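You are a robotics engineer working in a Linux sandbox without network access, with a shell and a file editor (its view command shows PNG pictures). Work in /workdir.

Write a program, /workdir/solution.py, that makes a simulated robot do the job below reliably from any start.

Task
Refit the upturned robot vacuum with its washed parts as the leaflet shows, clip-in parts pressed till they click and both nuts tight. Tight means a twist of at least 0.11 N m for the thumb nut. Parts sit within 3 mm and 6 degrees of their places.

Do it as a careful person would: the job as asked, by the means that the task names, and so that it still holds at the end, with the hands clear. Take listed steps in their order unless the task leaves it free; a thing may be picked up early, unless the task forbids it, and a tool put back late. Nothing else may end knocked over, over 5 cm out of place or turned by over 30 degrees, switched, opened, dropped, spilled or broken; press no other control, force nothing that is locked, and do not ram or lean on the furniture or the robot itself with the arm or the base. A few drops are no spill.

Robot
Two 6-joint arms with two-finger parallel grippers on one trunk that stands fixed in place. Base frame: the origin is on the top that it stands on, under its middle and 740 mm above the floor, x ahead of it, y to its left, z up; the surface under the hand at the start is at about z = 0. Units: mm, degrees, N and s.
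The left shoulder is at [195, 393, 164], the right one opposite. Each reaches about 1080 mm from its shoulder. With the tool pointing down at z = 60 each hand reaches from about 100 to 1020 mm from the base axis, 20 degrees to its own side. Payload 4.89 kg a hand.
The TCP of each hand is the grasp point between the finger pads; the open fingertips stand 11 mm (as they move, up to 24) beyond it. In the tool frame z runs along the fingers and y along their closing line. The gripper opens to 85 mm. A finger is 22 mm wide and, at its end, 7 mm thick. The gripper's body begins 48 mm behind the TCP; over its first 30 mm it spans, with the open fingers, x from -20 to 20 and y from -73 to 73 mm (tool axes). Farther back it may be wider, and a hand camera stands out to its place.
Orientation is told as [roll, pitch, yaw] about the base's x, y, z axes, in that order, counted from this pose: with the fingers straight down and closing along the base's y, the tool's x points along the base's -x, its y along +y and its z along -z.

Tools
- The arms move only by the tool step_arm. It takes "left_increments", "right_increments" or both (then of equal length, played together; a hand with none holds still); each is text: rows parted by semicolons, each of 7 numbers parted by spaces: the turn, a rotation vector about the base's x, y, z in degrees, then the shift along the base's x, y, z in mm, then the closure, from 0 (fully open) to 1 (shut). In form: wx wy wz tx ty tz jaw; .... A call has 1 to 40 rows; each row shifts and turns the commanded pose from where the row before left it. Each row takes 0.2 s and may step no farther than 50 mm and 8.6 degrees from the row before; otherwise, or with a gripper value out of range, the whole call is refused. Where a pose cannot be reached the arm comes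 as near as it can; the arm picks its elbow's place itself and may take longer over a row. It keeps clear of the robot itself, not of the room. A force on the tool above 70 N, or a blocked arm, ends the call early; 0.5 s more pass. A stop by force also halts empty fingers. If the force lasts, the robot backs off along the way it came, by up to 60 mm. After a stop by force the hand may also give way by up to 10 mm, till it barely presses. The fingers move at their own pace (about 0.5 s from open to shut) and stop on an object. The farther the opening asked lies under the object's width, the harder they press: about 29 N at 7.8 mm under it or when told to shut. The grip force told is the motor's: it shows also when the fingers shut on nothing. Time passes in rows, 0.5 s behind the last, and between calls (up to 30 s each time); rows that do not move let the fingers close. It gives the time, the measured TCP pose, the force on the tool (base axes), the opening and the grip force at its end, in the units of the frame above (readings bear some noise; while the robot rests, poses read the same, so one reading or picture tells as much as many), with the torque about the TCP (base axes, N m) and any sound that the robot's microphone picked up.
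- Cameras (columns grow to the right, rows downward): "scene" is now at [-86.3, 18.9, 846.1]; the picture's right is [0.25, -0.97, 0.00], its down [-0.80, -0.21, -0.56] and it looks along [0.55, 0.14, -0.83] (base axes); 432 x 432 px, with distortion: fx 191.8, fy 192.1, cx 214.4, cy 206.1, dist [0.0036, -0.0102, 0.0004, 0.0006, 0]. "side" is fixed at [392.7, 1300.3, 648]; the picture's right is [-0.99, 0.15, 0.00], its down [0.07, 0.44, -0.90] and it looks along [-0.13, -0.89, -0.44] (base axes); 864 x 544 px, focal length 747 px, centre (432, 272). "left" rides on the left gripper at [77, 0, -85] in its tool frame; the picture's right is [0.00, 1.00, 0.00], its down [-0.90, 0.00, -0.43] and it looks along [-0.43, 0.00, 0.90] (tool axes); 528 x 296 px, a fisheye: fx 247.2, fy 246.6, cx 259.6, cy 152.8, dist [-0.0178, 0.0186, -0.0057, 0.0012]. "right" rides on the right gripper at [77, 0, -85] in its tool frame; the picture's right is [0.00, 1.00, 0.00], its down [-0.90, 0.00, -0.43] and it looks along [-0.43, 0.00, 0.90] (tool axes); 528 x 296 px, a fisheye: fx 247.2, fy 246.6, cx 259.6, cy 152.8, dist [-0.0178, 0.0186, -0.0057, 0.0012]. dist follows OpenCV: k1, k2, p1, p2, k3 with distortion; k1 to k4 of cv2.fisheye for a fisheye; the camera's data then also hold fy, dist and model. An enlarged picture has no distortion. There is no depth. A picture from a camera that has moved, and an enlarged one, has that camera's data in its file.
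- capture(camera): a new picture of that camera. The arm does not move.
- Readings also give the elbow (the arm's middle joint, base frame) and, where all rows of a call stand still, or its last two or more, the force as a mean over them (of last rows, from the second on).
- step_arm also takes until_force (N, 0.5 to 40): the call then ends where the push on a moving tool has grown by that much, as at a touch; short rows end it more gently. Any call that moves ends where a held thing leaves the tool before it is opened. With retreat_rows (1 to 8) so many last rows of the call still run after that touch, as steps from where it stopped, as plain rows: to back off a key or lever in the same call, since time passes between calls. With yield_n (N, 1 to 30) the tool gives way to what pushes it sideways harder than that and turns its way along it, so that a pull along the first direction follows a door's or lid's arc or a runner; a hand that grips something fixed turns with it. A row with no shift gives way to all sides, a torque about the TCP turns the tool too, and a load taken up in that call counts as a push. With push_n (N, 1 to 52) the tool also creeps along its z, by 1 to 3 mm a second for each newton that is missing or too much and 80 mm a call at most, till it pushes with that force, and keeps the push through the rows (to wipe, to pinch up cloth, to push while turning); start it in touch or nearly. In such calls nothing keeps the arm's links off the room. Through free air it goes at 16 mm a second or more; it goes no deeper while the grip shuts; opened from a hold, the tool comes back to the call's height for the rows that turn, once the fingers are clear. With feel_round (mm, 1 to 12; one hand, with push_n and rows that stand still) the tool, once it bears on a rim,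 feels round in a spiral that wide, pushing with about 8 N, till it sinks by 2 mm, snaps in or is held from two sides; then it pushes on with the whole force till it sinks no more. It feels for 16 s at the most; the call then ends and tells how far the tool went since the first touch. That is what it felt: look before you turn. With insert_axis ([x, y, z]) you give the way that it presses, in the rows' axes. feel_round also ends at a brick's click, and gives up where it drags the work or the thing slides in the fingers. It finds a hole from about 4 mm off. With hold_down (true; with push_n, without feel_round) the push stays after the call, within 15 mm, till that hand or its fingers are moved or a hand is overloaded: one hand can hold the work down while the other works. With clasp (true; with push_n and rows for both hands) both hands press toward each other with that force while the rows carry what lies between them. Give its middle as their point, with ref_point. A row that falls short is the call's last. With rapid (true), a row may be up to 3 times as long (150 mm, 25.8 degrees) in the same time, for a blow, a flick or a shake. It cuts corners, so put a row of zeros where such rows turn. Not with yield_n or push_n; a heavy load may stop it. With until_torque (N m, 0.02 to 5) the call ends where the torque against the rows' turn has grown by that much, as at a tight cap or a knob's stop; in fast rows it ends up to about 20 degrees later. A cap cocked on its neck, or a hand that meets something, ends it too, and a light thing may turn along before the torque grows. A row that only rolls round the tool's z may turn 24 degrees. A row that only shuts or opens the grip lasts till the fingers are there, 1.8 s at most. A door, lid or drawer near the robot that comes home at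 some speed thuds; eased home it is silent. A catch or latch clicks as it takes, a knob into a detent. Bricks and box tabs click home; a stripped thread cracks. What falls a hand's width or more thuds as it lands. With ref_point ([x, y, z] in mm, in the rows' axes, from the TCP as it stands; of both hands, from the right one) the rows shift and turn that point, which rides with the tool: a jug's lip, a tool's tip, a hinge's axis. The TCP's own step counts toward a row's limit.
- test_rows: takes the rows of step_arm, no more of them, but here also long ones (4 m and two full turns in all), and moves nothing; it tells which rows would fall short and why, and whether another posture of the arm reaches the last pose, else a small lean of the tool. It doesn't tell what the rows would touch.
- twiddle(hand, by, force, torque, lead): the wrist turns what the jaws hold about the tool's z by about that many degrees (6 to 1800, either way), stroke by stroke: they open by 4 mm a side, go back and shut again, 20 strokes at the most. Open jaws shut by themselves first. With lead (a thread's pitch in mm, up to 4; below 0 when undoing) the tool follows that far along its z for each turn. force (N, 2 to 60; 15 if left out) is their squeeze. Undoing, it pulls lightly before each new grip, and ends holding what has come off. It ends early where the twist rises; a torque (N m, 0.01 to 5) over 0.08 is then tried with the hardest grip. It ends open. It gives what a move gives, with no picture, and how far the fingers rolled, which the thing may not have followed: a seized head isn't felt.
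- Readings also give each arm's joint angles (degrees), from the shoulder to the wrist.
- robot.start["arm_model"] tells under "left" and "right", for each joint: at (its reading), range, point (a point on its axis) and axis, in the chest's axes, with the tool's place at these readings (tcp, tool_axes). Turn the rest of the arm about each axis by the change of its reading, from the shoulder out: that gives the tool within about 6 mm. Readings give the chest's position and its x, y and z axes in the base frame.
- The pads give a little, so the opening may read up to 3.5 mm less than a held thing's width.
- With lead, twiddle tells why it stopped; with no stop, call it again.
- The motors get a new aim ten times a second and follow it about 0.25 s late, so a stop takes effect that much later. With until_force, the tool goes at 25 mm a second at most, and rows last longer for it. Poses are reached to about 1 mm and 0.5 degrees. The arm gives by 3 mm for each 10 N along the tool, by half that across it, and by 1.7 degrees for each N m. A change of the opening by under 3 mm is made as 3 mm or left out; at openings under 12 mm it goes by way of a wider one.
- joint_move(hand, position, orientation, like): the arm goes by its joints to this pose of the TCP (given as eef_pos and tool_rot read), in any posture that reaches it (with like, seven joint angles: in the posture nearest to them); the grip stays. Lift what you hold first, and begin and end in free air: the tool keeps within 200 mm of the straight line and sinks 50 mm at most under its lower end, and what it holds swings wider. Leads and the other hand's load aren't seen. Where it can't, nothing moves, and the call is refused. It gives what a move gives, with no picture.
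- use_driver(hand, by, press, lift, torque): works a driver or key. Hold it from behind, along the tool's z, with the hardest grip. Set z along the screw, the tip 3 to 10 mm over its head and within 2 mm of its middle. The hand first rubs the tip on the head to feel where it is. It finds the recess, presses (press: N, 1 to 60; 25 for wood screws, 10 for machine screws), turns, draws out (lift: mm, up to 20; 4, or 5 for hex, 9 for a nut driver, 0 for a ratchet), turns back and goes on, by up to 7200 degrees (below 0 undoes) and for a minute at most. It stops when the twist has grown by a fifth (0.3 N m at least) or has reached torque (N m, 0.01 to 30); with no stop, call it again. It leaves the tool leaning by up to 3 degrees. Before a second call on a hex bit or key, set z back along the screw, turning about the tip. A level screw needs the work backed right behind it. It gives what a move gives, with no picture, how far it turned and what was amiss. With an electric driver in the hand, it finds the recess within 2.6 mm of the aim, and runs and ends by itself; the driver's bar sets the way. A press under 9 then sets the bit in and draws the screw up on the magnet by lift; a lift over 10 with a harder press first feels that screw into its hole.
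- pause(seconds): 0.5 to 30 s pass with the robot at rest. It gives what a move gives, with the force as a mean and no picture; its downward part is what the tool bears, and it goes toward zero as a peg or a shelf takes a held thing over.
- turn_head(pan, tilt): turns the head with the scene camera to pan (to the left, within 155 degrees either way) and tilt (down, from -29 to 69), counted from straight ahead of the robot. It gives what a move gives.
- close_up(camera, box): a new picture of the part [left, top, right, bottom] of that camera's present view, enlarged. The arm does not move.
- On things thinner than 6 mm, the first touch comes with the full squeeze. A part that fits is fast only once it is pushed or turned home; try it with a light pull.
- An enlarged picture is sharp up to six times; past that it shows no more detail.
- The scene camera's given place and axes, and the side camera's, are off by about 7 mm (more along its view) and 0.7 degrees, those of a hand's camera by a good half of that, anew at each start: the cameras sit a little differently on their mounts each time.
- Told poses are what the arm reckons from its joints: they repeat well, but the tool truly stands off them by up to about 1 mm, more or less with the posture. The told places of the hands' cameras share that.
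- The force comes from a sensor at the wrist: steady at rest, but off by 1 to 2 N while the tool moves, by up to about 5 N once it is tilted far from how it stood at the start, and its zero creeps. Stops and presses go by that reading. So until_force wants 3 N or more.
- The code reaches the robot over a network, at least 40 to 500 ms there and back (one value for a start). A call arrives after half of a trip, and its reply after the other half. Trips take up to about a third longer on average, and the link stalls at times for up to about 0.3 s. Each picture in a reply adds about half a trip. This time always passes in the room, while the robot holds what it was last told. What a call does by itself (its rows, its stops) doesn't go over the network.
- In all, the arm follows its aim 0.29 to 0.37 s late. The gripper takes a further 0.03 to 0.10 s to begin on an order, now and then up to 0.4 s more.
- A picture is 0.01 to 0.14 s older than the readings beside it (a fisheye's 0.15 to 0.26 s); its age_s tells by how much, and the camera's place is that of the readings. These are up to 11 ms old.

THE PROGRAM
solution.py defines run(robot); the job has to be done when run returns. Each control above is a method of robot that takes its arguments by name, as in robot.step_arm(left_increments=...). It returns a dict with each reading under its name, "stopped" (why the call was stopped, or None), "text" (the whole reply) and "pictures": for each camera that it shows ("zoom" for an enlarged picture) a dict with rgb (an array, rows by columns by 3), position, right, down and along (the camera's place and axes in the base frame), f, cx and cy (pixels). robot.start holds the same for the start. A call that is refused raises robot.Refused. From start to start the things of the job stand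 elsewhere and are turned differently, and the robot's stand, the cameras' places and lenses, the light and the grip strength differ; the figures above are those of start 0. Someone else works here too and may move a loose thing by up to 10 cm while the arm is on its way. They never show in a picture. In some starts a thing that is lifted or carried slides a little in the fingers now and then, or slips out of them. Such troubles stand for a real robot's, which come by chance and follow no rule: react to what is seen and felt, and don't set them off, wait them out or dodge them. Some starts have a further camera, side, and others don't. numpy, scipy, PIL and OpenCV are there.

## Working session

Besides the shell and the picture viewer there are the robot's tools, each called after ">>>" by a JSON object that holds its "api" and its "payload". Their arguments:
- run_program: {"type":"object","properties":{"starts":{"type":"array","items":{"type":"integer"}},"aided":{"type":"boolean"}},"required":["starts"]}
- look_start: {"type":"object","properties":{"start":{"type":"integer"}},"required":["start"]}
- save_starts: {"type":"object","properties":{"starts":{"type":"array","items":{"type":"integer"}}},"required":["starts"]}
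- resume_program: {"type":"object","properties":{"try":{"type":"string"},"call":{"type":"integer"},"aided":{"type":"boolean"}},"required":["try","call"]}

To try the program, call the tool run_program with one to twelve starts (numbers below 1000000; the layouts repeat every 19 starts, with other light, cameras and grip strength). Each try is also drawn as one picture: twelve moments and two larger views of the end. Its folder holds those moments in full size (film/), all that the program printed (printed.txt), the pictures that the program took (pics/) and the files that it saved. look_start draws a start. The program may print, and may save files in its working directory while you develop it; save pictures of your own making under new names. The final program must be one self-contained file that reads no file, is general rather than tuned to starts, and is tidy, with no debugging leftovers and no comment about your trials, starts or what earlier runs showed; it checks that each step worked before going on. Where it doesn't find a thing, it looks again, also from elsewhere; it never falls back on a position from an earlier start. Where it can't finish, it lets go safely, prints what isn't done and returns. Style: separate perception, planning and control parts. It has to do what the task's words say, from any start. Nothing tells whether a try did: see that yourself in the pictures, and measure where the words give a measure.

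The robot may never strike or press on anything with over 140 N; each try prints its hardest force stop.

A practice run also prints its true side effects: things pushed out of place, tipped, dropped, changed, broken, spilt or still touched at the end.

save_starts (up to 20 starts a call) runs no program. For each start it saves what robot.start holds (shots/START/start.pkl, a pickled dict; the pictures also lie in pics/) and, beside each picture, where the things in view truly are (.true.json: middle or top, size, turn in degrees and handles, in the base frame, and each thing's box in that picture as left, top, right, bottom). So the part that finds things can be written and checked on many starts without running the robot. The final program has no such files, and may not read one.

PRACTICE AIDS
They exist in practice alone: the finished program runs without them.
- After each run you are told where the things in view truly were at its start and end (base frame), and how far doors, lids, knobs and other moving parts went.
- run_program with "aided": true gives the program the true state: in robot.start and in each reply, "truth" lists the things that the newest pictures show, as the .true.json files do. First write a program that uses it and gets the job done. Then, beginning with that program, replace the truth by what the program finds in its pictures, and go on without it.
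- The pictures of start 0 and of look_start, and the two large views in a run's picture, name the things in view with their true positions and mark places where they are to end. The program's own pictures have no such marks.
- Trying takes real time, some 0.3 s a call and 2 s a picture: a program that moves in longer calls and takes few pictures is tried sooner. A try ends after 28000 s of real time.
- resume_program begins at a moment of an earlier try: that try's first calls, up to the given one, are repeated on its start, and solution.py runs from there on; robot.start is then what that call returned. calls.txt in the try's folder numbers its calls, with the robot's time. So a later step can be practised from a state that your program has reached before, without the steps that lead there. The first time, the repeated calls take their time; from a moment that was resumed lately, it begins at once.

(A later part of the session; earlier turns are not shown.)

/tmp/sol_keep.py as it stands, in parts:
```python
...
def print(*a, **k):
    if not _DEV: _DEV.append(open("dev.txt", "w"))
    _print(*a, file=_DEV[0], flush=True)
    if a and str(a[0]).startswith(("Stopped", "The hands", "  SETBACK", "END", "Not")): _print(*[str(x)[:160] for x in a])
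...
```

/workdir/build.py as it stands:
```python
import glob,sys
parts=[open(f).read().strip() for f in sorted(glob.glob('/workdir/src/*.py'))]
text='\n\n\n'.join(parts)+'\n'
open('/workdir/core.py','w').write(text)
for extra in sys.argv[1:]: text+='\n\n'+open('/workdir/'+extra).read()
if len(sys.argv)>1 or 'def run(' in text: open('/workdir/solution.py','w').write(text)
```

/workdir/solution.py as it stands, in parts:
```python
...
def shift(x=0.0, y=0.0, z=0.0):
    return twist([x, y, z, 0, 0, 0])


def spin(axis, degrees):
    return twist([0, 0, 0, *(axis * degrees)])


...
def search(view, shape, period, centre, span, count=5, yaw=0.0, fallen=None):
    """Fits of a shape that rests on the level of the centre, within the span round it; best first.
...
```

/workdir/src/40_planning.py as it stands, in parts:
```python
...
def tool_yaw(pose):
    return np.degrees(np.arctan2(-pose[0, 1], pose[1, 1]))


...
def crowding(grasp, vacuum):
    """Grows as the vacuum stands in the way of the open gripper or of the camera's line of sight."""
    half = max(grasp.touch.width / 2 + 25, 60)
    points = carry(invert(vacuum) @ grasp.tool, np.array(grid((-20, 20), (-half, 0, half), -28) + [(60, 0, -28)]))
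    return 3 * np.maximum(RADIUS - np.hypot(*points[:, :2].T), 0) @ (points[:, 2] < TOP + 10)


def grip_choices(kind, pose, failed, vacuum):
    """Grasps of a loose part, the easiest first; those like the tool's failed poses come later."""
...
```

```bash
cd /workdir && sed -i 's|half = max(grasp.touch.width / 2 + 25, 60)|half = max(grasp.touch.width / 2 + 25, 46)|' src/40_planning.py && python3 build.py && python3 t_crowd.py && python3 - <<'E'
import re,glob,numpy as np, core, core_old
n=0
for d in glob.glob('runs/039_start*')+glob.glob('runs/03[01]_start*'):
    txt=open(d+'/dev.txt').read()
    v=[float(x) for x in re.search(r'vacuum \[(.*?)\]',txt).group(1).split()]
    for name,p,tl in re.findall(r'\] spot (thumb nut|mop disc|dust lid) \[(.*?)\] tilt ([\d.]+)',txt):
        p=[float(x) for x in p.split()]
        if float(tl)>4 or p[2]>8: continue
        firsts=[]; n+=1
        for m in (core_old,core):
            k=[k for k,_ in m.LEAFLET if k.name==name][0]
            g=m.grip_choices(k,m.shift(*p[:3])@m.spin(m.Z,p[3]),[],m.shift(v[0],v[1],0))
            firsts.append([round(m.tool_yaw(x.tool)) for x in g[:1]])
        r=np.hypot(p[0]-v[0],p[1]-v[1])
        if firsts[0]!=firsts[1]: print(d,name,p,round(r),firsts)
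print(n)
E
sed -n 1,330p solution.py
```

```text
{'battery pack': 391, 'orange roller': 350, 'green roller': 350, 'side brush': 225, 'dust cup': 277, 'foam filter': 231, 'pleated filter': 315, 'mop pad': 280, 'battery cover': 398, 'drive module': 240, 'castor': 311, 'roller guard': 362}
[-141, -81, 99, -21, 159, 39]
193
"""Refits the upturned robot vacuum with its washed parts, in the leaflet's order.

Units are mm, degrees and N. Poses are 4 x 4 matrices. The vacuum's frame stands on the table
under its middle, with x toward the castor; a part's frame is under its middle, turned as fitted.
"""
import re
from dataclasses import dataclass
from functools import cached_property
from itertools import product
from operator import itemgetter

import cv2
import numpy as np
from scipy.spatial.transform import Rotation

# ======================================================================================
# Geometry
# ======================================================================================

X, Y, Z = np.eye(3)


def unit(v):
    return v / np.maximum(np.linalg.norm(v, axis=-1, keepdims=True), 1e-12)


def twist(six):
    """The pose given by a shift and a rotation vector."""
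    pose = np.eye(4)
    pose[:3, :3] = cv2.Rodrigues(np.radians(np.asarray(six[3:], float)))[0]
    pose[:3, 3] = six[:3]
    return pose


def shift(x=0.0, y=0.0, z=0.0):
    return twist([x, y, z, 0, 0, 0])


def spin(axis, degrees):
    return twist([0, 0, 0, *(axis * degrees)])


def invert(pose):
    return np.linalg.inv(pose)


def carry(pose, points):
    return points @ pose[:3, :3].T + pose[:3, 3]


def difference(a, b):
    """Shift and rotation vector, in the common frame's axes, that lead from pose a to pose b."""
    turn = Rotation.from_matrix(b[:3, :3] @ a[:3, :3].T).as_rotvec(degrees=True)
    return np.r_[b[:3, 3] - a[:3, 3], turn]


def stepped(pose, six):
    """The pose shifted, and turned about its own origin, in the common frame's axes."""
    result = twist([0, 0, 0, *six[3:]]) @ pose
    result[:3, 3] = pose[:3, 3] + six[:3]
    return result


def raised(pose, height):
    return shift(z=height) @ pose


def heading(pose):
    return np.degrees(np.arctan2(pose[1, 0], pose[0, 0]))


def tilt(pose):
    return np.degrees(np.arccos(np.clip(pose[2, 2], -1, 1)))


def wrap(angle, period=360):
    return (angle + period / 2) % period - period / 2


def level(pose):
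    return shift(*pose[:3, 3]) @ spin(Z, heading(pose))


class Shape:
    """Boxes, drums and balls, with points on the edges that show in a picture."""

    def __init__(self):
        self.edges, self.boxes, self.drums, self.balls, self.spots = [], [], [], [], []

    def _edge(self, points, tangent, face1, face2, rounding, weight):
        ones = np.ones((len(points), 1))
        self.edges.append(np.hstack([points, ones * tangent, ones * face1, ones * face2,
                                     ones * rounding, ones * weight]))

    def line(self, a, b, face1, face2, rounding=0.0, weight=1.0):
        a, b = np.array(a, float), np.array(b, float)
        count = int(np.clip(np.linalg.norm(b - a) / 3, 4, 20))
        along = (np.arange(count)[:, None] + 1) / (count + 1)
        self._edge(a + along * (b - a), unit(b - a), face1, face2, rounding, weight)
        return self

    def rim(self, x, y, z, size_x, size_y):
        """The upper edge of a rectangular pocket."""
        a, b = size_x / 2, size_y / 2
        for k in (1, -1):
            self.line([x + k * a, y - b, z], [x + k * a, y + b, z], Z, -k * X)
            self.line([x - a, y + k * b, z], [x + a, y + k * b, z], Z, -k * Y)
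        return self

    def circle(self, centre, axis, radius, up=1, out=1, weight=1.0):
        u = unit(np.cross(axis, [0.3, 0.5, 0.8]))
        angles = np.linspace(0, 2 * np.pi, int(np.clip(2.5 * radius, 16, 160)), endpoint=False)[:, None]
        radial = np.cos(angles) * u + np.sin(angles) * np.cross(axis, u)
        self._edge(centre + radius * radial, np.cross(axis, radial), axis * up, radial * out, 0, weight)
        return self

    def block(self, low, high):
        """A box that hides things but has no edges of its own."""
        low, high = np.array(low, float), np.array(high, float)
        self.boxes.append((np.minimum(low, high), np.maximum(low, high)))
        return self

    def box(self, x, y, size_x, size_y, bottom, top, rounding=0.8, foot=0.4):
        centre, half = np.array([x, y, (bottom + top) / 2]), np.array([size_x, size_y, top - bottom]) / 2
        self.block(centre - half, centre + half)
        core = np.diag(half - rounding)
        for i, j, k in ((0, 1, 2), (1, 2, 0), (2, 0, 1)):
            for a, b in ((1, 1), (1, -1), (-1, 1), (-1, -1)):
                offset = a * core[j] + b * core[k]
                weight = foot if offset[2] < 0 else 1.0
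                if weight:
                    self.line(centre + offset - core[i], centre + offset + core[i],
                              a * np.eye(3)[j], b * np.eye(3)[k], rounding, weight)
        return self

    def drum(self, centre, axis, radius, start, end, weights=(0.4, 1.0), side=1.0):
        centre = np.array(centre, float)
        self.drums.append((centre, axis, radius, start, end, side))
        for place, up, weight in zip((start, end), (-1, 1), weights):
            if weight:
                self.circle(centre + place * axis, axis, radius, up, 1, weight)
        return self

    def ball(self, centre, radius):
        self.balls.append((np.array(centre, float), radius))
        return self

    def paint(self, colour, points):
        """Notes points at which the shape shows a colour."""
        self.spots.append((colour, np.array(points, float)))
        return self

    def add(self, other, offset, above, weight):
        """Joins another shape to this one; only its edges above a height are kept."""
        edges = np.vstack(other.edges)
        edges[:, :3] += offset
        edges[:, 13] *= weight
        self.edges.append(edges[edges[:, 2] > above])
        self.boxes += [(low + offset, high + offset) for low, high in other.boxes]
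        self.drums += [(centre + offset, *rest, weight * side) for centre, *rest, side in other.drums]
        self.balls += [(centre + offset, radius) for centre, radius in other.balls]
        return self

    @property
    def radius(self):
        return np.linalg.norm(np.vstack(self.edges)[:, :2], axis=1).max()

    def footing(self, pose):
        """The point under the middle of the shape in this pose, level with its lowest point."""
        points = carry(pose, np.vstack([np.vstack(self.edges)[:, :3], np.zeros(3)]))
        return np.r_[(points.min(0) + points.max(0))[:2] / 2, points[:, 2].min()]

    def resting(self, pose):
        """The pose shifted till the shape rests on the origin."""
        return shift(*-self.footing(pose)) @ pose

    def hides(self, points, eye, margin=-0.35):
        """Which points lie behind the shape, grown by the margin, as seen from the eye."""
        ray, hidden = eye - points, np.zeros(len(points), bool)
        with np.errstate(all="ignore"):
            for low, high in self.boxes:
                a, b = (low - margin - points) / ray, (high + margin - points) / ray
                enter, leave = np.minimum(a, b).max(1), np.maximum(a, b).min(1)
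                hidden |= (leave > enter) & (leave > 0) & (enter < 1)
            for centre, axis, radius, start, end, _ in self.drums:
                height, rise = (points - centre) @ axis, ray @ axis
                p, d = points - centre - np.outer(height, axis), ray - np.outer(rise, axis)
                dd, pd = (d * d).sum(1), (p * d).sum(1)
                root = np.sqrt(pd ** 2 - dd * ((p * p).sum(1) - (radius + margin) ** 2))
                a, b = (start - margin - height) / rise, (end + margin - height) / rise
                enter = np.maximum((-pd - root) / dd, np.minimum(a, b))
                leave = np.minimum((-pd + root) / dd, np.maximum(a, b))
                hidden |= (leave > enter) & (leave > 0) & (enter < 1)
            for centre, radius in self.balls:
                p = points - centre
                dd, pd = (ray * ray).sum(1), (p * ray).sum(1)
                hidden |= np.sqrt(pd ** 2 - dd * ((p * p).sum(1) - (radius + margin) ** 2)) > pd
        return hidden

    def outline(self, eye):
        """Points, tangents and weights of the edges and silhouettes seen from the eye."""
        edges = np.vstack(self.edges)
        core, tangent, face1, face2 = (edges[:, i:i + 3] for i in (0, 3, 6, 9))
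        sight, corner = unit(eye - core), unit(face1 + face2)
        facing1, facing2 = (sight * face1).sum(1), (sight * face2).sum(1)
        across = unit(np.cross(tangent, sight))
        across *= np.sign((across * corner).sum(1))[:, None]
        crease = (facing1 > 0) & (facing2 > 0)
        points = [core + edges[:, 12:13] * np.where(crease[:, None], corner, across)]
        tangents = [tangent]
        weights = [edges[:, 13] * np.where(crease, 0.6, 1.0) * (np.maximum(facing1, facing2) > 0.1)]
        for centre, axis, radius, start, end, weight in self.drums:
            toward = eye - centre - ((eye - centre) @ axis) * axis
            cosine, toward = radius / max(np.linalg.norm(toward), 1e-6), unit(toward)
            count = int(np.clip((end - start) / 2, 3, 24))
            along = np.linspace(start, end, count + 2)[1:-1, None] * axis
            for side in (1, -1) if cosine < 0.6 else ():
                radial = cosine * toward + side * np.sqrt(1 - cosine ** 2) * np.cross(axis, toward)
                points.append(centre + radius * radial + along)
                tangents.append(np.tile(axis, (count, 1)))
                weights.append(np.full(count, weight))
        for centre, radius in self.balls:
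            cosine, toward = radius / np.linalg.norm(eye - centre), unit(eye - centre)
            ring = Shape().circle(centre + radius * cosine * toward, toward, radius * np.sqrt(1 - cosine ** 2))
            points.append(ring.edges[0][:, :3])
            tangents.append(ring.edges[0][:, 3:6])
            weights.append(ring.edges[0][:, 13])
        points, tangents, weights = np.vstack(points), np.vstack(tangents), np.concatenate(weights)
        seen = (weights > 0) & ~self.hides(points, eye)
        return points[seen], tangents[seen], weights[seen]


# ======================================================================================
# The vacuum, its parts and the leaflet's order
# ======================================================================================

TRAY, TOP, LEDGE = 4.3, 66.0, 62.0      # heights of a tray's floor, the vacuum's underside and its ledges
RADIUS, TRAY_SIZE = 151.9, np.array([356, 268])     # of the vacuum, and of a tray's rim
ORIGIN = (0, 0, 0)

# Colours as logarithms against the grey of the bench: brightness, red over green, blue over green.
BLACK, DARK, WHITE, PALE = (-0.92, 0.03, 0.01), (-0.78, 0.02, 0.03), (0.15, 0.07, 0.0), (0.25, 0.05, -0.05)
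BLUE, NAVY, TEAL = (-0.1, -0.12, 0.4), (-0.45, -0.5, 0.42), (-0.6, -0.9, -0.05)
GREEN, YELLOW, ORANGE = (-0.4, -0.7, -0.55), (-0.35, 0.12, -1.2), (-0.35, 0.6, -0.8)
RED, SLATE, SHADED_SLATE = (-0.65, 1.2, -0.3), (-0.05, -0.1, 0.08), (-0.8, -0.13, 0.11)


def grid(xs, ys, z):
    return [(x, y, z) for x in xs for y in ys]


def wreath(radius, z, count=8):
    angles = np.linspace(0, 2 * np.pi, count, endpoint=False)
    return np.c_[radius * np.cos(angles), radius * np.sin(angles), np.full(count, z)]


def vacuum_shape():
    shape = Shape().circle(TOP * Z, Z, RADIUS, weight=0.4)
    shape.rim(-94, 0, TOP, 55.4, 115.4).rim(-94, 0, LEDGE, 45.4, 105.4)
    shape.rim(78, 0, TOP, 49.4, 85.4).rim(78, 0, LEDGE, 37.4, 71.4)
    shape.rim(0, 0, TOP, 93.4, 153.4).rim(127, 0, TOP, 11, 11)
    for k in (1, -1):
        shape.rim(21 * k, 0, LEDGE, 30.2, 129.4).rim(0, 112 * k, TOP, 77.4, 35.4)
        shape.rim(-79, 97 * k, TOP, 11, 11).rim(122.2, 35 * k, TOP + 0.3, 11.7, 18)
        shape.drum((89, 89 * k, 0), Z, 4, TOP, 91, (0.4, 0))
    return shape


def tray_shape():
    return Shape().rim(0, 0, 14, *TRAY_SIZE)


def battery_shape():
    shape = Shape().box(0, 0, 36, 70, 0, 35.5).box(0, 0, 6, 28, 34.5, 48, foot=0)
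    return shape.paint(BLUE, grid((-12, 12), (-28, -20, 20, 28), 35.5))


def cover_shape():
    return Shape().box(0, 0, 48, 84, 0, 16).paint(DARK, grid((-18, 0, 18), (-35, -18, 0, 18, 35), 16))


def roller_shape(colour):
    shape = Shape().drum((0, 0, 14.2), Y, 14.15, -58, 58, (0.7, 0.7)).drum((0, 0, 14.2), Y, 7.7, -64, 64, (0.7, 0.7))
    return shape.paint(colour, grid((-5, 5), (-46, -23, 0, 23, 46), 26))


def guard_shape():
    shape = Shape()
    for k in (1, -1):
        shape.box(42 * k, 0, 8, 152, 0, 13.5).box(0, 72 * k, 92, 8, 0, 13.5)
    return shape.paint(TEAL, grid((-42, 42), (-55, -20, 20, 55), 13.5) + grid((-25, 25), (-72, 72), 13.5))


def drive_shape():
    shape = Shape().box(0, 0, 76, 34, 0, 27.3)
    shape.drum((0, 0, 25.2), Y, 26.3, -7, 7, (0.3, 0.3), 0.3).drum((0, 0, 25.2), Y, 16, -9.1, 9.1, (1, 1), 0)
    return shape.paint(DARK, grid((-32, 32), (-12, 0, 12), 27.3) + [(0, 0, 51)])


def cup_shape():
    shape = Shape().box(0, 0, 44, 104, 0, 36.8).rim(0, 0, 36.8, 38.4, 98.4)
    shape.box(0, 0, 38, 6, 35.4, 53.6, foot=0).paint(SLATE, grid((-12, 0, 12), (0,), 53.6))
    return shape.paint(SHADED_SLATE, grid((-10, 10), (-40, -20, 20, 40), 36.8))


def filter_shape(colour, size=(36, 44)):
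    return Shape().box(0, 0, *size, 0, 48.5).paint(colour, grid((-12, 0, 12), (-19.5, 19.5), 48.5))


def lid_shape():
    return Shape().box(0, 0, 54, 114, 0, 19.5).paint(RED, grid((-22, 22), (-48, -16, 16, 48), 19.5))


def castor_shape():
    shape = Shape().drum(ORIGIN, Z, 14, 16.2, 27, (0.7, 0.7)).ball((0, 0, 29.2), 10.8)
    return shape.paint(WHITE, wreath(4, 39.6)).paint(BLACK, wreath(12.7, 27))


def brush_shape():
    shape = Shape().drum(ORIGIN, Z, 13, 0, 14.5).circle(14.5 * Z, Z, 4.7, out=-1)
    for angle in (0, 120, 240):
        arm = spin(Z, angle)
        for k in (1, -1):
            shape.line(*carry(arm, np.array([[22, 2 * k, 3], [36, 4 * k, 3]])), Z, Z)
        shape.paint(BLACK, carry(arm, np.array([[28, 0, 3], [33, 0, 3]])))
    return shape.paint(ORANGE, wreath(9, 14.5))


def nut_shape():
    shape = Shape().drum(ORIGIN, Z, 12.55, 0, 12, (0.7, 1)).circle(12 * Z, Z, 4.4, out=-1, weight=0.7)
```

```bash
cd /workdir && python3 build.py && rm -rf src_v9 && cp -r src src_v9 && cp solution.py solution_v9.py && awk 'length>120' solution.py; md5sum solution.py; diff solution_v8.py solution.py
```

```text
9fa0947ed20e754d0577950470dbf829  solution.py
846,848c846,848
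<     """Grows as the vacuum's wall stands in the way of the open fingers or of the camera's line of sight."""
<     half = grasp.touch.width / 2 + 25
<     points = carry(invert(vacuum) @ grasp.tool, np.array(grid((-20, 20), (-half, 0, half), -28) + [(40, 0, -28)]))
---
>     """Grows as the vacuum stands in the way of the open gripper or of the camera's line of sight."""
>     half = max(grasp.touch.width / 2 + 25, 46)
>     points = carry(invert(vacuum) @ grasp.tool, np.array(grid((-20, 20), (-half, 0, half), -28) + [(60, 0, -28)]))
1229a1230
>         self.spills = {}        # for each kind of part that was dropped, where to look for it once more
1349a1351,1352
>         if promise < 0.55 and self.spills.get(kind):
>             return self.spills[kind].pop(0)
1509c1512
<         if self.height_over(tool) < 3.5:
---
>         if self.height_over(tool) < (3.5 if grasp.touch is kind.grip else 8):
1545a1549
>         self.scout.wary |= kind in self.scout.spills        # of two alike, the one that fell may be left till last
1666a1671,1681
>     def screw_down(self):
>         """Tells whether the nut came tight. The fingertips sink with it, and are kept off the brush below."""
>         hand = self.hand
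>         for _ in range(6):
>             if not hand.gripping:
>                 hand.rise(max(self.resting[2, 3] + 7 - lowest_tip(hand.pose, NUT.grip.width), 0))
>             stopped = hand.twiddle(TIGHT, PITCH)
>             if stopped:
>                 return "torque" in stopped
>         return False
> 
1680,1683c1695,1696
<         hand.load, stopped = None, None
<         for _ in range(6):
<             if not stopped and lowest_tip(hand.pose, NUT.grip.width) > self.resting[2, 3] - 1:
<                 stopped = hand.twiddle(TIGHT, PITCH)
---
>         hand.load = None
>         tight = self.screw_down()
1685c1698
<         if "torque" not in (stopped or "") or abs(self.push_home(NUT, TOUCH)) > 2.5:
---
>         if not tight or abs(self.push_home(NUT, TOUCH)) > 2.5:
1727a1741
>             scout.spills[self.load.kind] = list(self.leads)
```

>>> {"api": "run_program", "payload": {"starts": [114,115,116,117,118,119,120,121,122,123,124,125], "aided": false}}

```text
start 114: the program ran to its end; ended at 1369 s after 526 calls; force stops 0; side effects: none; picture: runs/047_start114/film.png
truly, at the start (base frame, mm): robot vacuum middle [360.0, 100.0, 46.0], turned -90.0 degrees; battery pack middle [282.0, 527.0, 28.0], turned -99.0 degrees; orange roller middle [392.0, 474.0, 18.0], turned -99.0 degrees; green roller middle [337.0, 483.0, 18.0], turned -99.0 degrees; side brush middle [468.0, 335.0, 11.0], turned -99.0 degrees; side brush middle [384.0, 348.0, 11.0], turned -99.0 degrees; dust cup middle [485.0, -176.0, 31.0], turned -94.0 degrees; foam filter middle [407.0, -146.0, 29.0], turned -94.0 degrees; pleated filter middle [401.0, -231.0, 29.0], turned -94.0 degrees; mop pad middle [227.0, -175.0, 10.0], turned -94.0 degrees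; mop pad middle [222.0, -265.0, 10.0], turned -94.0 degrees; battery cover middle [224.0, 531.0, 12.0], turned -99.0 degrees; drive module middle [234.0, 438.0, 30.0], turned -99.0 degrees; drive module middle [224.0, 373.0, 30.0], turned -99.0 degrees; castor middle [311.0, -226.0, 24.0], turned -94.0 degrees; roller guard middle [474.0, 461.0, 11.0], turned -99.0 degrees
truly, at the end (base frame, mm): robot vacuum middle [360.0, 100.0, 46.0], turned -90.0 degrees; battery pack middle [438.0, 99.0, 48.0], turned 90.0 degrees; orange roller middle [381.0, 100.0, 63.0], turned 90.0 degrees; green roller middle [340.0, 101.0, 63.0], turned 90.0 degrees; side brush middle [456.0, 11.0, 73.0], turned -90.0 degrees; side brush middle [456.0, 188.0, 73.0], turned -90.0 degrees; dust cup middle [267.0, 100.0, 51.0], turned -90.0 degrees; foam filter middle [267.0, 125.0, 53.0], turned -90.0 degrees; pleated filter middle [266.0, 74.0, 53.0], turned -90.0 degrees; mop pad middle [280.0, 2.0, 81.0], turned -4.0 degrees; mop pad middle [282.0, 197.0, 81.0], turned -4.0 degrees; battery cover middle [438.0, 99.0, 70.0], turned 90.0 degrees; drive module middle [361.0, 212.0, 66.0], turned -90.0 degrees; drive module middle [359.0, -12.0, 66.0], turned -90.0 degrees; castor middle [487.0, 99.0, 70.0], turned -95.0 degrees; roller guard middle [360.0, 100.0, 69.0], turned -90.0 degrees

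start 115: the program ran to its end; ended at 1271 s after 533 calls; force stops 0; side effects: none; picture: runs/047_start115/film.png
truly, at the start (base frame, mm): robot vacuum middle [360.0, 100.0, 46.0], turned -90.0 degrees; battery pack middle [262.0, 489.0, 28.0], turned -87.0 degrees; orange roller middle [381.0, 460.0, 18.0], turned -87.0 degrees; green roller middle [326.0, 457.0, 18.0], turned -87.0 degrees; side brush middle [484.0, 339.0, 11.0], turned -87.0 degrees; side brush middle [399.0, 335.0, 11.0], turned -87.0 degrees; dust cup middle [503.0, -156.0, 31.0], turned -90.0 degrees; foam filter middle [423.0, -132.0, 29.0], turned -90.0 degrees; pleated filter middle [424.0, -217.0, 29.0], turned -90.0 degrees; mop pad middle [246.0, -173.0, 10.0], turned -90.0 degrees; mop pad middle [247.0, -263.0, 10.0], turned -90.0 degrees; battery cover middle [205.0, 482.0, 12.0], turned -87.0 degrees; drive module middle [234.0, 393.0, 30.0], turned -87.0 degrees; drive module middle [237.0, 327.0, 30.0], turned -87.0 degrees; castor middle [334.0, -217.0, 24.0], turned -90.0 degrees; roller guard middle [464.0, 463.0, 11.0], turned -87.0 degrees
truly, at the end (base frame, mm): robot vacuum middle [359.0, 100.0, 46.0], turned -90.0 degrees; battery pack middle [438.0, 99.0, 48.0], turned 90.0 degrees; orange roller middle [380.0, 100.0, 63.0], turned -90.0 degrees; green roller middle [339.0, 100.0, 63.0], turned -90.0 degrees; side brush middle [457.0, 189.0, 73.0], turned -90.0 degrees; side brush middle [456.0, 11.0, 73.0], turned -90.0 degrees; dust cup middle [265.0, 101.0, 51.0], turned -91.0 degrees; foam filter middle [266.0, 127.0, 53.0], turned -91.0 degrees; pleated filter middle [265.0, 74.0, 53.0], turned 89.0 degrees; mop pad middle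 [280.0, 3.0, 81.0], turned 0.0 degrees; mop pad middle [281.0, 196.0, 81.0], turned 0.0 degrees; battery cover middle [437.0, 99.0, 70.0], turned -90.0 degrees; drive module middle [359.0, -12.0, 66.0], turned -90.0 degrees; drive module middle [360.0, 212.0, 66.0], turned -91.0 degrees; castor middle [486.0, 99.0, 70.0], turned -90.0 degrees; roller guard middle [359.0, 100.0, 69.0], turned -90.0 degrees

start 116: the program ran to its end; ended at 1412 s after 537 calls; force stops 0; side effects: none; picture: runs/047_start116/film.png
truly, at the start (base frame, mm): robot vacuum middle [360.0, 150.0, 46.0], turned -90.0 degrees; battery pack middle [273.0, 540.0, 28.0], turned -87.0 degrees; orange roller middle [391.0, 510.0, 18.0], turned -87.0 degrees; green roller middle [336.0, 508.0, 18.0], turned -87.0 degrees; side brush middle [494.0, 390.0, 11.0], turned -87.0 degrees; side brush middle [409.0, 386.0, 11.0], turned -87.0 degrees; dust cup middle [500.0, -130.0, 31.0], turned -93.0 degrees; foam filter middle [421.0, -102.0, 29.0], turned -93.0 degrees; pleated filter middle [418.0, -187.0, 29.0], turned -93.0 degrees; mop pad middle [243.0, -134.0, 10.0], turned -93.0 degrees; mop pad middle [239.0, -224.0, 10.0], turned -93.0 degrees; battery cover middle [215.0, 533.0, 12.0], turned -87.0 degrees; drive module middle [244.0, 444.0, 30.0], turned -87.0 degrees; drive module middle [247.0, 378.0, 30.0], turned -87.0 degrees; castor middle [328.0, -183.0, 24.0], turned -93.0 degrees; roller guard middle [474.0, 514.0, 11.0], turned -87.0 degrees
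truly, at the end (base frame, mm): robot vacuum middle [360.0, 150.0, 46.0], turned -90.0 degrees; battery pack middle [438.0, 149.0, 48.0], turned -90.0 degrees; orange roller middle [381.0, 149.0, 63.0], turned -90.0 degrees; green roller middle [339.0, 149.0, 63.0], turned -90.0 degrees; side brush middle [456.0, 59.0, 73.0], turned -90.0 degrees; side brush middle [457.0, 238.0, 73.0], turned -91.0 degrees; dust cup middle [266.0, 151.0, 51.0], turned -90.0 degrees; foam filter middle [266.0, 177.0, 53.0], turned 89.0 degrees; pleated filter middle [266.0, 125.0, 53.0], turned 90.0 degrees; mop pad middle [280.0, 53.0, 81.0], turned -3.0 degrees; mop pad middle [281.0, 247.0, 81.0], turned -3.0 degrees; battery cover middle [438.0, 149.0, 70.0], turned -90.0 degrees; drive module middle [361.0, 262.0, 66.0], turned -90.0 degrees; drive module middle [359.0, 38.0, 66.0], turned -91.0 degrees; castor middle [487.0, 149.0, 70.0], turned -93.0 degrees; roller guard middle [360.0, 150.0, 69.0], turned -90.0 degrees

start 117: the program ran to its end; ended at 1382 s after 532 calls; force stops 0; side effects: none; picture: runs/047_start117/film.png
truly, at the start (base frame, mm): robot vacuum middle [360.0, 0.0, 46.0], turned -90.0 degrees; battery pack middle [269.0, 398.0, 28.0], turned -89.0 degrees; orange roller middle [387.0, 365.0, 18.0], turned -89.0 degrees; green roller middle [332.0, 364.0, 18.0], turned -89.0 degrees; side brush middle [487.0, 243.0, 11.0], turned -89.0 degrees; side brush middle [402.0, 241.0, 11.0], turned -89.0 degrees; dust cup middle [487.0, -263.0, 31.0], turned -87.0 degrees; foam filter middle [406.0, -243.0, 29.0], turned -87.0 degrees; pleated filter middle [410.0, -328.0, 29.0], turned -87.0 degrees; mop pad middle [231.0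, -292.0, 10.0], turned -87.0 degrees; mop pad middle [236.0, -382.0, 10.0], turned -87.0 degrees; battery cover middle [211.0, 391.0, 12.0], turned -89.0 degrees; drive module middle [238.0, 302.0, 30.0], turned -89.0 degrees; drive module middle [240.0, 236.0, 30.0], turned -89.0 degrees; castor middle [321.0, -333.0, 24.0], turned -87.0 degrees; roller guard middle [470.0, 367.0, 11.0], turned -89.0 degrees
truly, at the end (base frame, mm): robot vacuum middle [360.0, -1.0, 46.0], turned -90.0 degrees; battery pack middle [438.0, -1.0, 48.0], turned -90.0 degrees; orange roller middle [381.0, 0.0, 63.0], turned -90.0 degrees; green roller middle [338.0, 0.0, 63.0], turned 89.0 degrees; side brush middle [455.0, -90.0, 73.0], turned -90.0 degrees; side brush middle [457.0, 89.0, 73.0], turned -90.0 degrees; dust cup middle [266.0, 0.0, 51.0], turned -90.0 degrees; foam filter middle [265.0, 26.0, 53.0], turned 90.0 degrees; pleated filter middle [265.0, -25.0, 53.0], turned -91.0 degrees; mop pad middle [280.0, -98.0, 81.0], turned 2.0 degrees; mop pad middle [281.0, 97.0, 81.0], turned 3.0 degrees; battery cover middle [438.0, -1.0, 70.0], turned -90.0 degrees; drive module middle [359.0, -113.0, 66.0], turned -91.0 degrees; drive module middle [360.0, 111.0, 66.0], turned -90.0 degrees; castor middle [487.0, -1.0, 70.0], turned -86.0 degrees; roller guard middle [360.0, -1.0, 69.0], turned -90.0 degrees

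start 118: the program ran to its end; ended at 1363 s after 587 calls; force stops 0; side effects: none; picture: runs/047_start118/film.png
truly, at the start (base frame, mm): robot vacuum middle [310.0, 50.0, 46.0], turned -90.0 degrees; battery pack middle [238.0, 435.0, 28.0], turned -90.0 degrees; orange roller middle [355.0, 400.0, 18.0], turned -90.0 degrees; green roller middle [300.0, 400.0, 18.0], turned -90.0 degrees; side brush middle [453.0, 275.0, 11.0], turned -90.0 degrees; side brush middle [368.0, 275.0, 11.0], turned -90.0 degrees; dust cup middle [441.0, -213.0, 31.0], turned -87.0 degrees; foam filter middle [359.0, -192.0, 29.0], turned -87.0 degrees; pleated filter middle [364.0, -277.0, 29.0], turned -87.0 degrees; mop pad middle [185.0, -243.0, 10.0], turned -87.0 degrees; mop pad middle [190.0, -333.0, 10.0], turned -87.0 degrees; battery cover middle [180.0, 430.0, 12.0], turned -90.0 degrees; drive module middle [205.0, 340.0, 30.0], turned -90.0 degrees; drive module middle [205.0, 274.0, 30.0], turned -90.0 degrees; castor middle [275.0, -283.0, 24.0], turned -87.0 degrees; roller guard middle [438.0, 400.0, 11.0], turned -90.0 degrees
truly, at the end (base frame, mm): robot vacuum middle [309.0, 49.0, 46.0], turned -90.0 degrees; battery pack middle [387.0, 49.0, 48.0], turned -90.0 degrees; orange roller middle [330.0, 50.0, 63.0], turned -90.0 degrees; green roller middle [287.0, 50.0, 63.0], turned -90.0 degrees; side brush middle [405.0, -40.0, 73.0], turned -90.0 degrees; side brush middle [406.0, 138.0, 73.0], turned -90.0 degrees; dust cup middle [215.0, 50.0, 51.0], turned -90.0 degrees; foam filter middle [216.0, 75.0, 53.0], turned 90.0 degrees; pleated filter middle [216.0, 25.0, 53.0], turned 90.0 degrees; mop pad middle [230.0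, 147.0, 81.0], turned 3.0 degrees; mop pad middle [229.0, -48.0, 81.0], turned 33.0 degrees; battery cover middle [387.0, 49.0, 70.0], turned -90.0 degrees; drive module middle [310.0, 161.0, 66.0], turned -90.0 degrees; drive module middle [309.0, -63.0, 66.0], turned -90.0 degrees; castor middle [436.0, 49.0, 70.0], turned -86.0 degrees; roller guard middle [309.0, 49.0, 69.0], turned -90.0 degrees

start 119: the program ran to its end; ended at 1831 s after 661 calls; force stops 0; side effects: none; picture: runs/047_start119/film.png
truly, at the start (base frame, mm): robot vacuum middle [360.0, 100.0, 46.0], turned -90.0 degrees; battery pack middle [263.0, 495.0, 28.0], turned -91.0 degrees; orange roller middle [379.0, 457.0, 18.0], turned -91.0 degrees; green roller middle [324.0, 458.0, 18.0], turned -91.0 degrees; side brush middle [474.0, 329.0, 11.0], turned -91.0 degrees; side brush middle [389.0, 332.0, 11.0], turned -91.0 degrees; dust cup middle [494.0, -153.0, 31.0], turned -88.0 degrees; foam filter middle [413.0, -131.0, 29.0], turned -88.0 degrees; pleated filter middle [416.0, -216.0, 29.0], turned -88.0 degrees; mop pad middle [237.0, -177.0, 10.0], turned -88.0 degrees; mop pad middle [241.0, -267.0, 10.0], turned -88.0 degrees; battery cover middle [205.0, 491.0, 12.0], turned -91.0 degrees; drive module middle [228.0, 401.0, 30.0], turned -91.0 degrees; drive module middle [226.0, 335.0, 30.0], turned -91.0 degrees; castor middle [326.0, -219.0, 24.0], turned -88.0 degrees; roller guard middle [462.0, 455.0, 11.0], turned -91.0 degrees
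truly, at the end (base frame, mm): robot vacuum middle [360.0, 100.0, 46.0], turned -90.0 degrees; battery pack middle [437.0, 101.0, 48.0], turned 90.0 degrees; orange roller middle [381.0, 97.0, 67.0], turned 90.0 degrees; green roller middle [338.0, 100.0, 63.0], turned -90.0 degrees; side brush middle [474.0, 329.0, 11.0], turned -91.0 degrees; side brush middle [389.0, 332.0, 11.0], turned -91.0 degrees; dust cup middle [494.0, -153.0, 31.0], turned -88.0 degrees; foam filter middle [413.0, -131.0, 29.0], turned -88.0 degrees; pleated filter middle [416.0, -216.0, 29.0], turned -88.0 degrees; mop pad middle [237.0, -177.0, 10.0], turned -88.0 degrees; mop pad middle [241.0, -267.0, 10.0], turned -88.0 degrees; battery cover middle [438.0, 100.0, 70.0], turned -90.0 degrees; drive module middle [228.0, 401.0, 30.0], turned -91.0 degrees; drive module middle [227.0, 335.0, 30.0], turned -91.0 degrees; castor middle [326.0, -219.0, 24.0], turned -88.0 degrees; roller guard middle [463.0, 455.0, 11.0], turned -91.0 degrees
Stopped because the orange roller is not to be seen. Not fitted: orange roller, roller guard, drive module, drive module, dust cup, pleated filter, foam filter, dust lid, castor, side brush, side brush, thumb nut, thumb nut, mop disc, mop disc, mop pad, mop pad.

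start 120: the program ran to its end; ended at 1377 s after 525 calls; force stops 0; side effects: none; picture: runs/047_start120/film.png
truly, at the start (base frame, mm): robot vacuum middle [360.0, 0.0, 46.0], turned -90.0 degrees; battery pack middle [276.0, 403.0, 28.0], turned -94.0 degrees; orange roller middle [391.0, 360.0, 18.0], turned -94.0 degrees; green roller middle [336.0, 364.0, 18.0], turned -94.0 degrees; side brush middle [480.0, 229.0, 11.0], turned -94.0 degrees; side brush middle [395.0, 235.0, 11.0], turned -94.0 degrees; dust cup middle [483.0, -260.0, 31.0], turned -91.0 degrees; foam filter middle [403.0, -234.0, 29.0], turned -91.0 degrees; pleated filter middle [402.0, -319.0, 29.0], turned -91.0 degrees; mop pad middle [225.0, -271.0, 10.0], turned -91.0 degrees; mop pad middle [224.0, -361.0, 10.0], turned -91.0 degrees; battery cover middle [218.0, 402.0, 12.0], turned -94.0 degrees; drive module middle [237.0, 311.0, 30.0], turned -94.0 degrees; drive module middle [233.0, 245.0, 30.0], turned -94.0 degrees; castor middle [312.0, -317.0, 24.0], turned -91.0 degrees; roller guard middle [474.0, 355.0, 11.0], turned -94.0 degrees
truly, at the end (base frame, mm): robot vacuum middle [360.0, 0.0, 46.0], turned -90.0 degrees; battery pack middle [438.0, -1.0, 48.0], turned -91.0 degrees; orange roller middle [380.0, 0.0, 63.0], turned -91.0 degrees; green roller middle [338.0, 1.0, 63.0], turned -90.0 degrees; side brush middle [457.0, 89.0, 73.0], turned -90.0 degrees; side brush middle [455.0, -90.0, 73.0], turned -91.0 degrees; dust cup middle [266.0, 1.0, 51.0], turned -90.0 degrees; foam filter middle [266.0, 26.0, 53.0], turned -90.0 degrees; pleated filter middle [267.0, -26.0, 53.0], turned 90.0 degrees; mop pad middle [280.0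, -97.0, 81.0], turned -1.0 degrees; mop pad middle [281.0, 97.0, 81.0], turned -1.0 degrees; battery cover middle [438.0, -1.0, 70.0], turned 90.0 degrees; drive module middle [360.0, 112.0, 66.0], turned -90.0 degrees; drive module middle [359.0, -112.0, 66.0], turned -90.0 degrees; castor middle [487.0, -1.0, 70.0], turned -91.0 degrees; roller guard middle [360.0, 0.0, 69.0], turned -90.0 degrees

start 121: the program ran to its end; ended at 1271 s after 508 calls; force stops 0; side effects: none; picture: runs/047_start121/film.png
truly, at the start (base frame, mm): robot vacuum middle [360.0, 100.0, 46.0], turned -90.0 degrees; battery pack middle [288.0, 485.0, 28.0], turned -90.0 degrees; orange roller middle [405.0, 450.0, 18.0], turned -90.0 degrees; green roller middle [350.0, 450.0, 18.0], turned -90.0 degrees; side brush middle [503.0, 325.0, 11.0], turned -90.0 degrees; side brush middle [418.0, 325.0, 11.0], turned -90.0 degrees; dust cup middle [498.0, -168.0, 31.0], turned -90.0 degrees; foam filter middle [418.0, -144.0, 29.0], turned -90.0 degrees; pleated filter middle [418.0, -229.0, 29.0], turned -90.0 degrees; mop pad middle [241.0, -185.0, 10.0], turned -90.0 degrees; mop pad middle [242.0, -275.0, 10.0], turned -90.0 degrees; battery cover middle [230.0, 480.0, 12.0], turned -90.0 degrees; drive module middle [255.0, 390.0, 30.0], turned -90.0 degrees; drive module middle [255.0, 324.0, 30.0], turned -90.0 degrees; castor middle [328.0, -229.0, 24.0], turned -90.0 degrees; roller guard middle [488.0, 450.0, 11.0], turned -90.0 degrees
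truly, at the end (base frame, mm): robot vacuum middle [359.0, 100.0, 46.0], turned -90.0 degrees; battery pack middle [437.0, 99.0, 48.0], turned 90.0 degrees; orange roller middle [380.0, 100.0, 63.0], turned 90.0 degrees; green roller middle [338.0, 100.0, 63.0], turned -90.0 degrees; side brush middle [457.0, 188.0, 73.0], turned -90.0 degrees; side brush middle [455.0, 10.0, 73.0], turned -91.0 degrees; dust cup middle [266.0, 100.0, 51.0], turned -91.0 degrees; foam filter middle [266.0, 125.0, 53.0], turned -91.0 degrees; pleated filter middle [265.0, 73.0, 53.0], turned 89.0 degrees; mop pad middle [279.0, 3.0, 81.0], turned 0.0 degrees; mop pad middle [282.0, 197.0, 81.0], turned -1.0 degrees; battery cover middle [437.0, 99.0, 70.0], turned -91.0 degrees; drive module middle [358.0, -12.0, 66.0], turned -90.0 degrees; drive module middle [360.0, 212.0, 66.0], turned -90.0 degrees; castor middle [486.0, 99.0, 70.0], turned -90.0 degrees; roller guard middle [359.0, 100.0, 69.0], turned -90.0 degrees

start 122: the program ran to its end; ended at 1307 s after 538 calls; force stops 0; side effects: none; picture: runs/047_start122/film.png
truly, at the start (base frame, mm): robot vacuum middle [360.0, 0.0, 46.0], turned -90.0 degrees; battery pack middle [276.0, 403.0, 28.0], turned -94.0 degrees; orange roller middle [391.0, 359.0, 18.0], turned -94.0 degrees; green roller middle [336.0, 363.0, 18.0], turned -94.0 degrees; side brush middle [479.0, 227.0, 11.0], turned -94.0 degrees; side brush middle [394.0, 234.0, 11.0], turned -94.0 degrees; dust cup middle [484.0, -258.0, 31.0], turned -89.0 degrees; foam filter middle [403.0, -235.0, 29.0], turned -89.0 degrees; pleated filter middle [405.0, -320.0, 29.0], turned -89.0 degrees; mop pad middle [227.0,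 -280.0, 10.0], turned -89.0 degrees; mop pad middle [229.0, -370.0, 10.0], turned -89.0 degrees; battery cover middle [218.0, 402.0, 12.0], turned -94.0 degrees; drive module middle [237.0, 310.0, 30.0], turned -94.0 degrees; drive module middle [232.0, 244.0, 30.0], turned -94.0 degrees; castor middle [315.0, -322.0, 24.0], turned -89.0 degrees; roller guard middle [473.0, 353.0, 11.0], turned -94.0 degrees
truly, at the end (base frame, mm): robot vacuum middle [360.0, 0.0, 46.0], turned -90.0 degrees; battery pack middle [438.0, -1.0, 48.0], turned -90.0 degrees; orange roller middle [381.0, 0.0, 63.0], turned 90.0 degrees; green roller middle [339.0, 0.0, 63.0], turned -90.0 degrees; side brush middle [457.0, 89.0, 73.0], turned -90.0 degrees; side brush middle [456.0, -90.0, 73.0], turned -91.0 degrees; dust cup middle [267.0, 0.0, 51.0], turned -90.0 degrees; foam filter middle [266.0, 26.0, 53.0], turned 89.0 degrees; pleated filter middle [267.0, -25.0, 53.0], turned 89.0 degrees; mop pad middle [280.0, -97.0, 81.0], turned 1.0 degrees; mop pad middle [282.0, 96.0, 81.0], turned 31.0 degrees; battery cover middle [438.0, -1.0, 70.0], turned -90.0 degrees; drive module middle [361.0, 112.0, 66.0], turned -90.0 degrees; drive module middle [359.0, -112.0, 66.0], turned -90.0 degrees; castor middle [487.0, -1.0, 70.0], turned -89.0 degrees; roller guard middle [360.0, 0.0, 69.0], turned -90.0 degrees

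start 123: the program ran to its end; ended at 1347 s after 525 calls; force stops 0; side effects: none; picture: runs/047_start123/film.png
truly, at the start (base frame, mm): robot vacuum middle [360.0, 0.0, 46.0], turned -90.0 degrees; battery pack middle [265.0, 411.0, 28.0], turned -92.0 degrees; orange roller middle [381.0, 372.0, 18.0], turned -92.0 degrees; green roller middle [326.0, 374.0, 18.0], turned -92.0 degrees; side brush middle [474.0, 244.0, 11.0], turned -92.0 degrees; side brush middle [389.0, 246.0, 11.0], turned -92.0 degrees; dust cup middle [485.0, -287.0, 31.0], turned -95.0 degrees; foam filter middle [407.0, -255.0, 29.0], turned -95.0 degrees; pleated filter middle [400.0, -340.0, 29.0], turned -95.0 degrees; mop pad middle [227.0, -281.0, 10.0], turned -95.0 degrees; mop pad middle [220.0, -371.0, 10.0], turned -95.0 degrees; battery cover middle [207.0, 408.0, 12.0], turned -92.0 degrees; drive module middle [229.0, 317.0, 30.0], turned -92.0 degrees; drive module middle [227.0, 251.0, 30.0], turned -92.0 degrees; castor middle [310.0, -333.0, 24.0], turned -95.0 degrees; roller guard middle [464.0, 369.0, 11.0], turned -92.0 degrees
truly, at the end (base frame, mm): robot vacuum middle [360.0, 0.0, 46.0], turned -90.0 degrees; battery pack middle [438.0, -1.0, 48.0], turned -90.0 degrees; orange roller middle [379.0, 1.0, 63.0], turned -90.0 degrees; green roller middle [339.0, 1.0, 63.0], turned -90.0 degrees; side brush middle [456.0, -89.0, 73.0], turned -90.0 degrees; side brush middle [457.0, 89.0, 73.0], turned -90.0 degrees; dust cup middle [266.0, 0.0, 51.0], turned -90.0 degrees; foam filter middle [266.0, 26.0, 53.0], turned -90.0 degrees; pleated filter middle [267.0, -25.0, 53.0], turned 90.0 degrees; mop pad middle [280.0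, -97.0, 81.0], turned -6.0 degrees; mop pad middle [281.0, 97.0, 81.0], turned 25.0 degrees; battery cover middle [438.0, 0.0, 70.0], turned -90.0 degrees; drive module middle [360.0, 112.0, 66.0], turned -90.0 degrees; drive module middle [359.0, -112.0, 66.0], turned -90.0 degrees; castor middle [487.0, -1.0, 70.0], turned -96.0 degrees; roller guard middle [360.0, 0.0, 69.0], turned -90.0 degrees

start 124: the program ran to its end; ended at 1307 s after 506 calls; force stops 0; side effects: none; picture: runs/047_start124/film.png
truly, at the start (base frame, mm): robot vacuum middle [334.0, 1.0, 46.0], turned -89.0 degrees; battery pack middle [282.0, 389.0, 28.0], turned -89.0 degrees; orange roller middle [399.0, 356.0, 18.0], turned -89.0 degrees; green roller middle [344.0, 355.0, 18.0], turned -89.0 degrees; side brush middle [499.0, 232.0, 11.0], turned -89.0 degrees; side brush middle [414.0, 231.0, 11.0], turned -89.0 degrees; dust cup middle [505.0, -250.0, 31.0], turned -90.0 degrees; foam filter middle [425.0, -225.0, 29.0], turned -90.0 degrees; pleated filter middle [425.0, -310.0, 29.0], turned -90.0 degrees; mop pad middle [248.0, -265.0, 10.0], turned -90.0 degrees; mop pad middle [248.0, -355.0, 10.0], turned -90.0 degrees; battery cover middle [224.0, 383.0, 12.0], turned -89.0 degrees; drive module middle [250.0, 293.0, 30.0], turned -89.0 degrees; drive module middle [252.0, 227.0, 30.0], turned -89.0 degrees; castor middle [335.0, -310.0, 24.0], turned -90.0 degrees; roller guard middle [482.0, 357.0, 11.0], turned -89.0 degrees
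truly, at the end (base frame, mm): robot vacuum middle [334.0, 1.0, 46.0], turned -89.0 degrees; battery pack middle [411.0, 3.0, 48.0], turned -89.0 degrees; orange roller middle [354.0, 2.0, 63.0], turned -89.0 degrees; green roller middle [313.0, 2.0, 63.0], turned -89.0 degrees; side brush middle [429.0, 92.0, 73.0], turned -89.0 degrees; side brush middle [432.0, -86.0, 73.0], turned -89.0 degrees; dust cup middle [240.0, 0.0, 51.0], turned -89.0 degrees; foam filter middle [240.0, 26.0, 53.0], turned 91.0 degrees; pleated filter middle [240.0, -25.0, 53.0], turned 91.0 degrees; mop pad middle [256.0, -96.0, 81.0], turned -179.0 degrees; mop pad middle [253.0, 98.0, 81.0], turned -179.0 degrees; battery cover middle [412.0, 2.0, 70.0], turned -89.0 degrees; drive module middle [332.0, 113.0, 66.0], turned -89.0 degrees; drive module middle [335.0, -111.0, 66.0], turned -89.0 degrees; castor middle [461.0, 3.0, 70.0], turned -89.0 degrees; roller guard middle [334.0, 1.0, 69.0], turned -89.0 degrees

start 125: the program ran to its end; ended at 1306 s after 547 calls; force stops 0; side effects: none; picture: runs/047_start125/film.png
truly, at the start (base frame, mm): robot vacuum middle [360.0, 150.0, 46.0], turned -90.0 degrees; battery pack middle [262.0, 536.0, 28.0], turned -91.0 degrees; orange roller middle [378.0, 500.0, 18.0], turned -91.0 degrees; green roller middle [323.0, 500.0, 18.0], turned -91.0 degrees; side brush middle [474.0, 373.0, 11.0], turned -91.0 degrees; side brush middle [389.0, 374.0, 11.0], turned -91.0 degrees; dust cup middle [476.0, -101.0, 31.0], turned -86.0 degrees; foam filter middle [395.0, -81.0, 29.0], turned -86.0 degrees; pleated filter middle [400.0, -166.0, 29.0], turned -86.0 degrees; mop pad middle [221.0, -133.0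, 10.0], turned -86.0 degrees; mop pad middle [227.0, -223.0, 10.0], turned -86.0 degrees; battery cover middle [204.0, 532.0, 12.0], turned -91.0 degrees; drive module middle [228.0, 441.0, 30.0], turned -91.0 degrees; drive module middle [227.0, 375.0, 30.0], turned -91.0 degrees; castor middle [311.0, -172.0, 24.0], turned -86.0 degrees; roller guard middle [461.0, 498.0, 11.0], turned -91.0 degrees
truly, at the end (base frame, mm): robot vacuum middle [359.0, 150.0, 46.0], turned -90.0 degrees; battery pack middle [438.0, 148.0, 48.0], turned -90.0 degrees; orange roller middle [379.0, 149.0, 63.0], turned -90.0 degrees; green roller middle [338.0, 150.0, 63.0], turned -91.0 degrees; side brush middle [456.0, 60.0, 73.0], turned -90.0 degrees; side brush middle [456.0, 238.0, 73.0], turned -91.0 degrees; dust cup middle [266.0, 150.0, 51.0], turned -90.0 degrees; foam filter middle [265.0, 175.0, 53.0], turned 90.0 degrees; pleated filter middle [266.0, 123.0, 53.0], turned 89.0 degrees; mop pad middle [279.0, 53.0, 81.0], turned 4.0 degrees; mop pad middle [281.0, 247.0, 81.0], turned 3.0 degrees; battery cover middle [437.0, 149.0, 70.0], turned 89.0 degrees; drive module middle [360.0, 262.0, 66.0], turned -90.0 degrees; drive module middle [358.0, 38.0, 66.0], turned -90.0 degrees; castor middle [486.0, 149.0, 70.0], turned -85.0 degrees; roller guard middle [359.0, 150.0, 69.0], turned -90.0 degrees
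```

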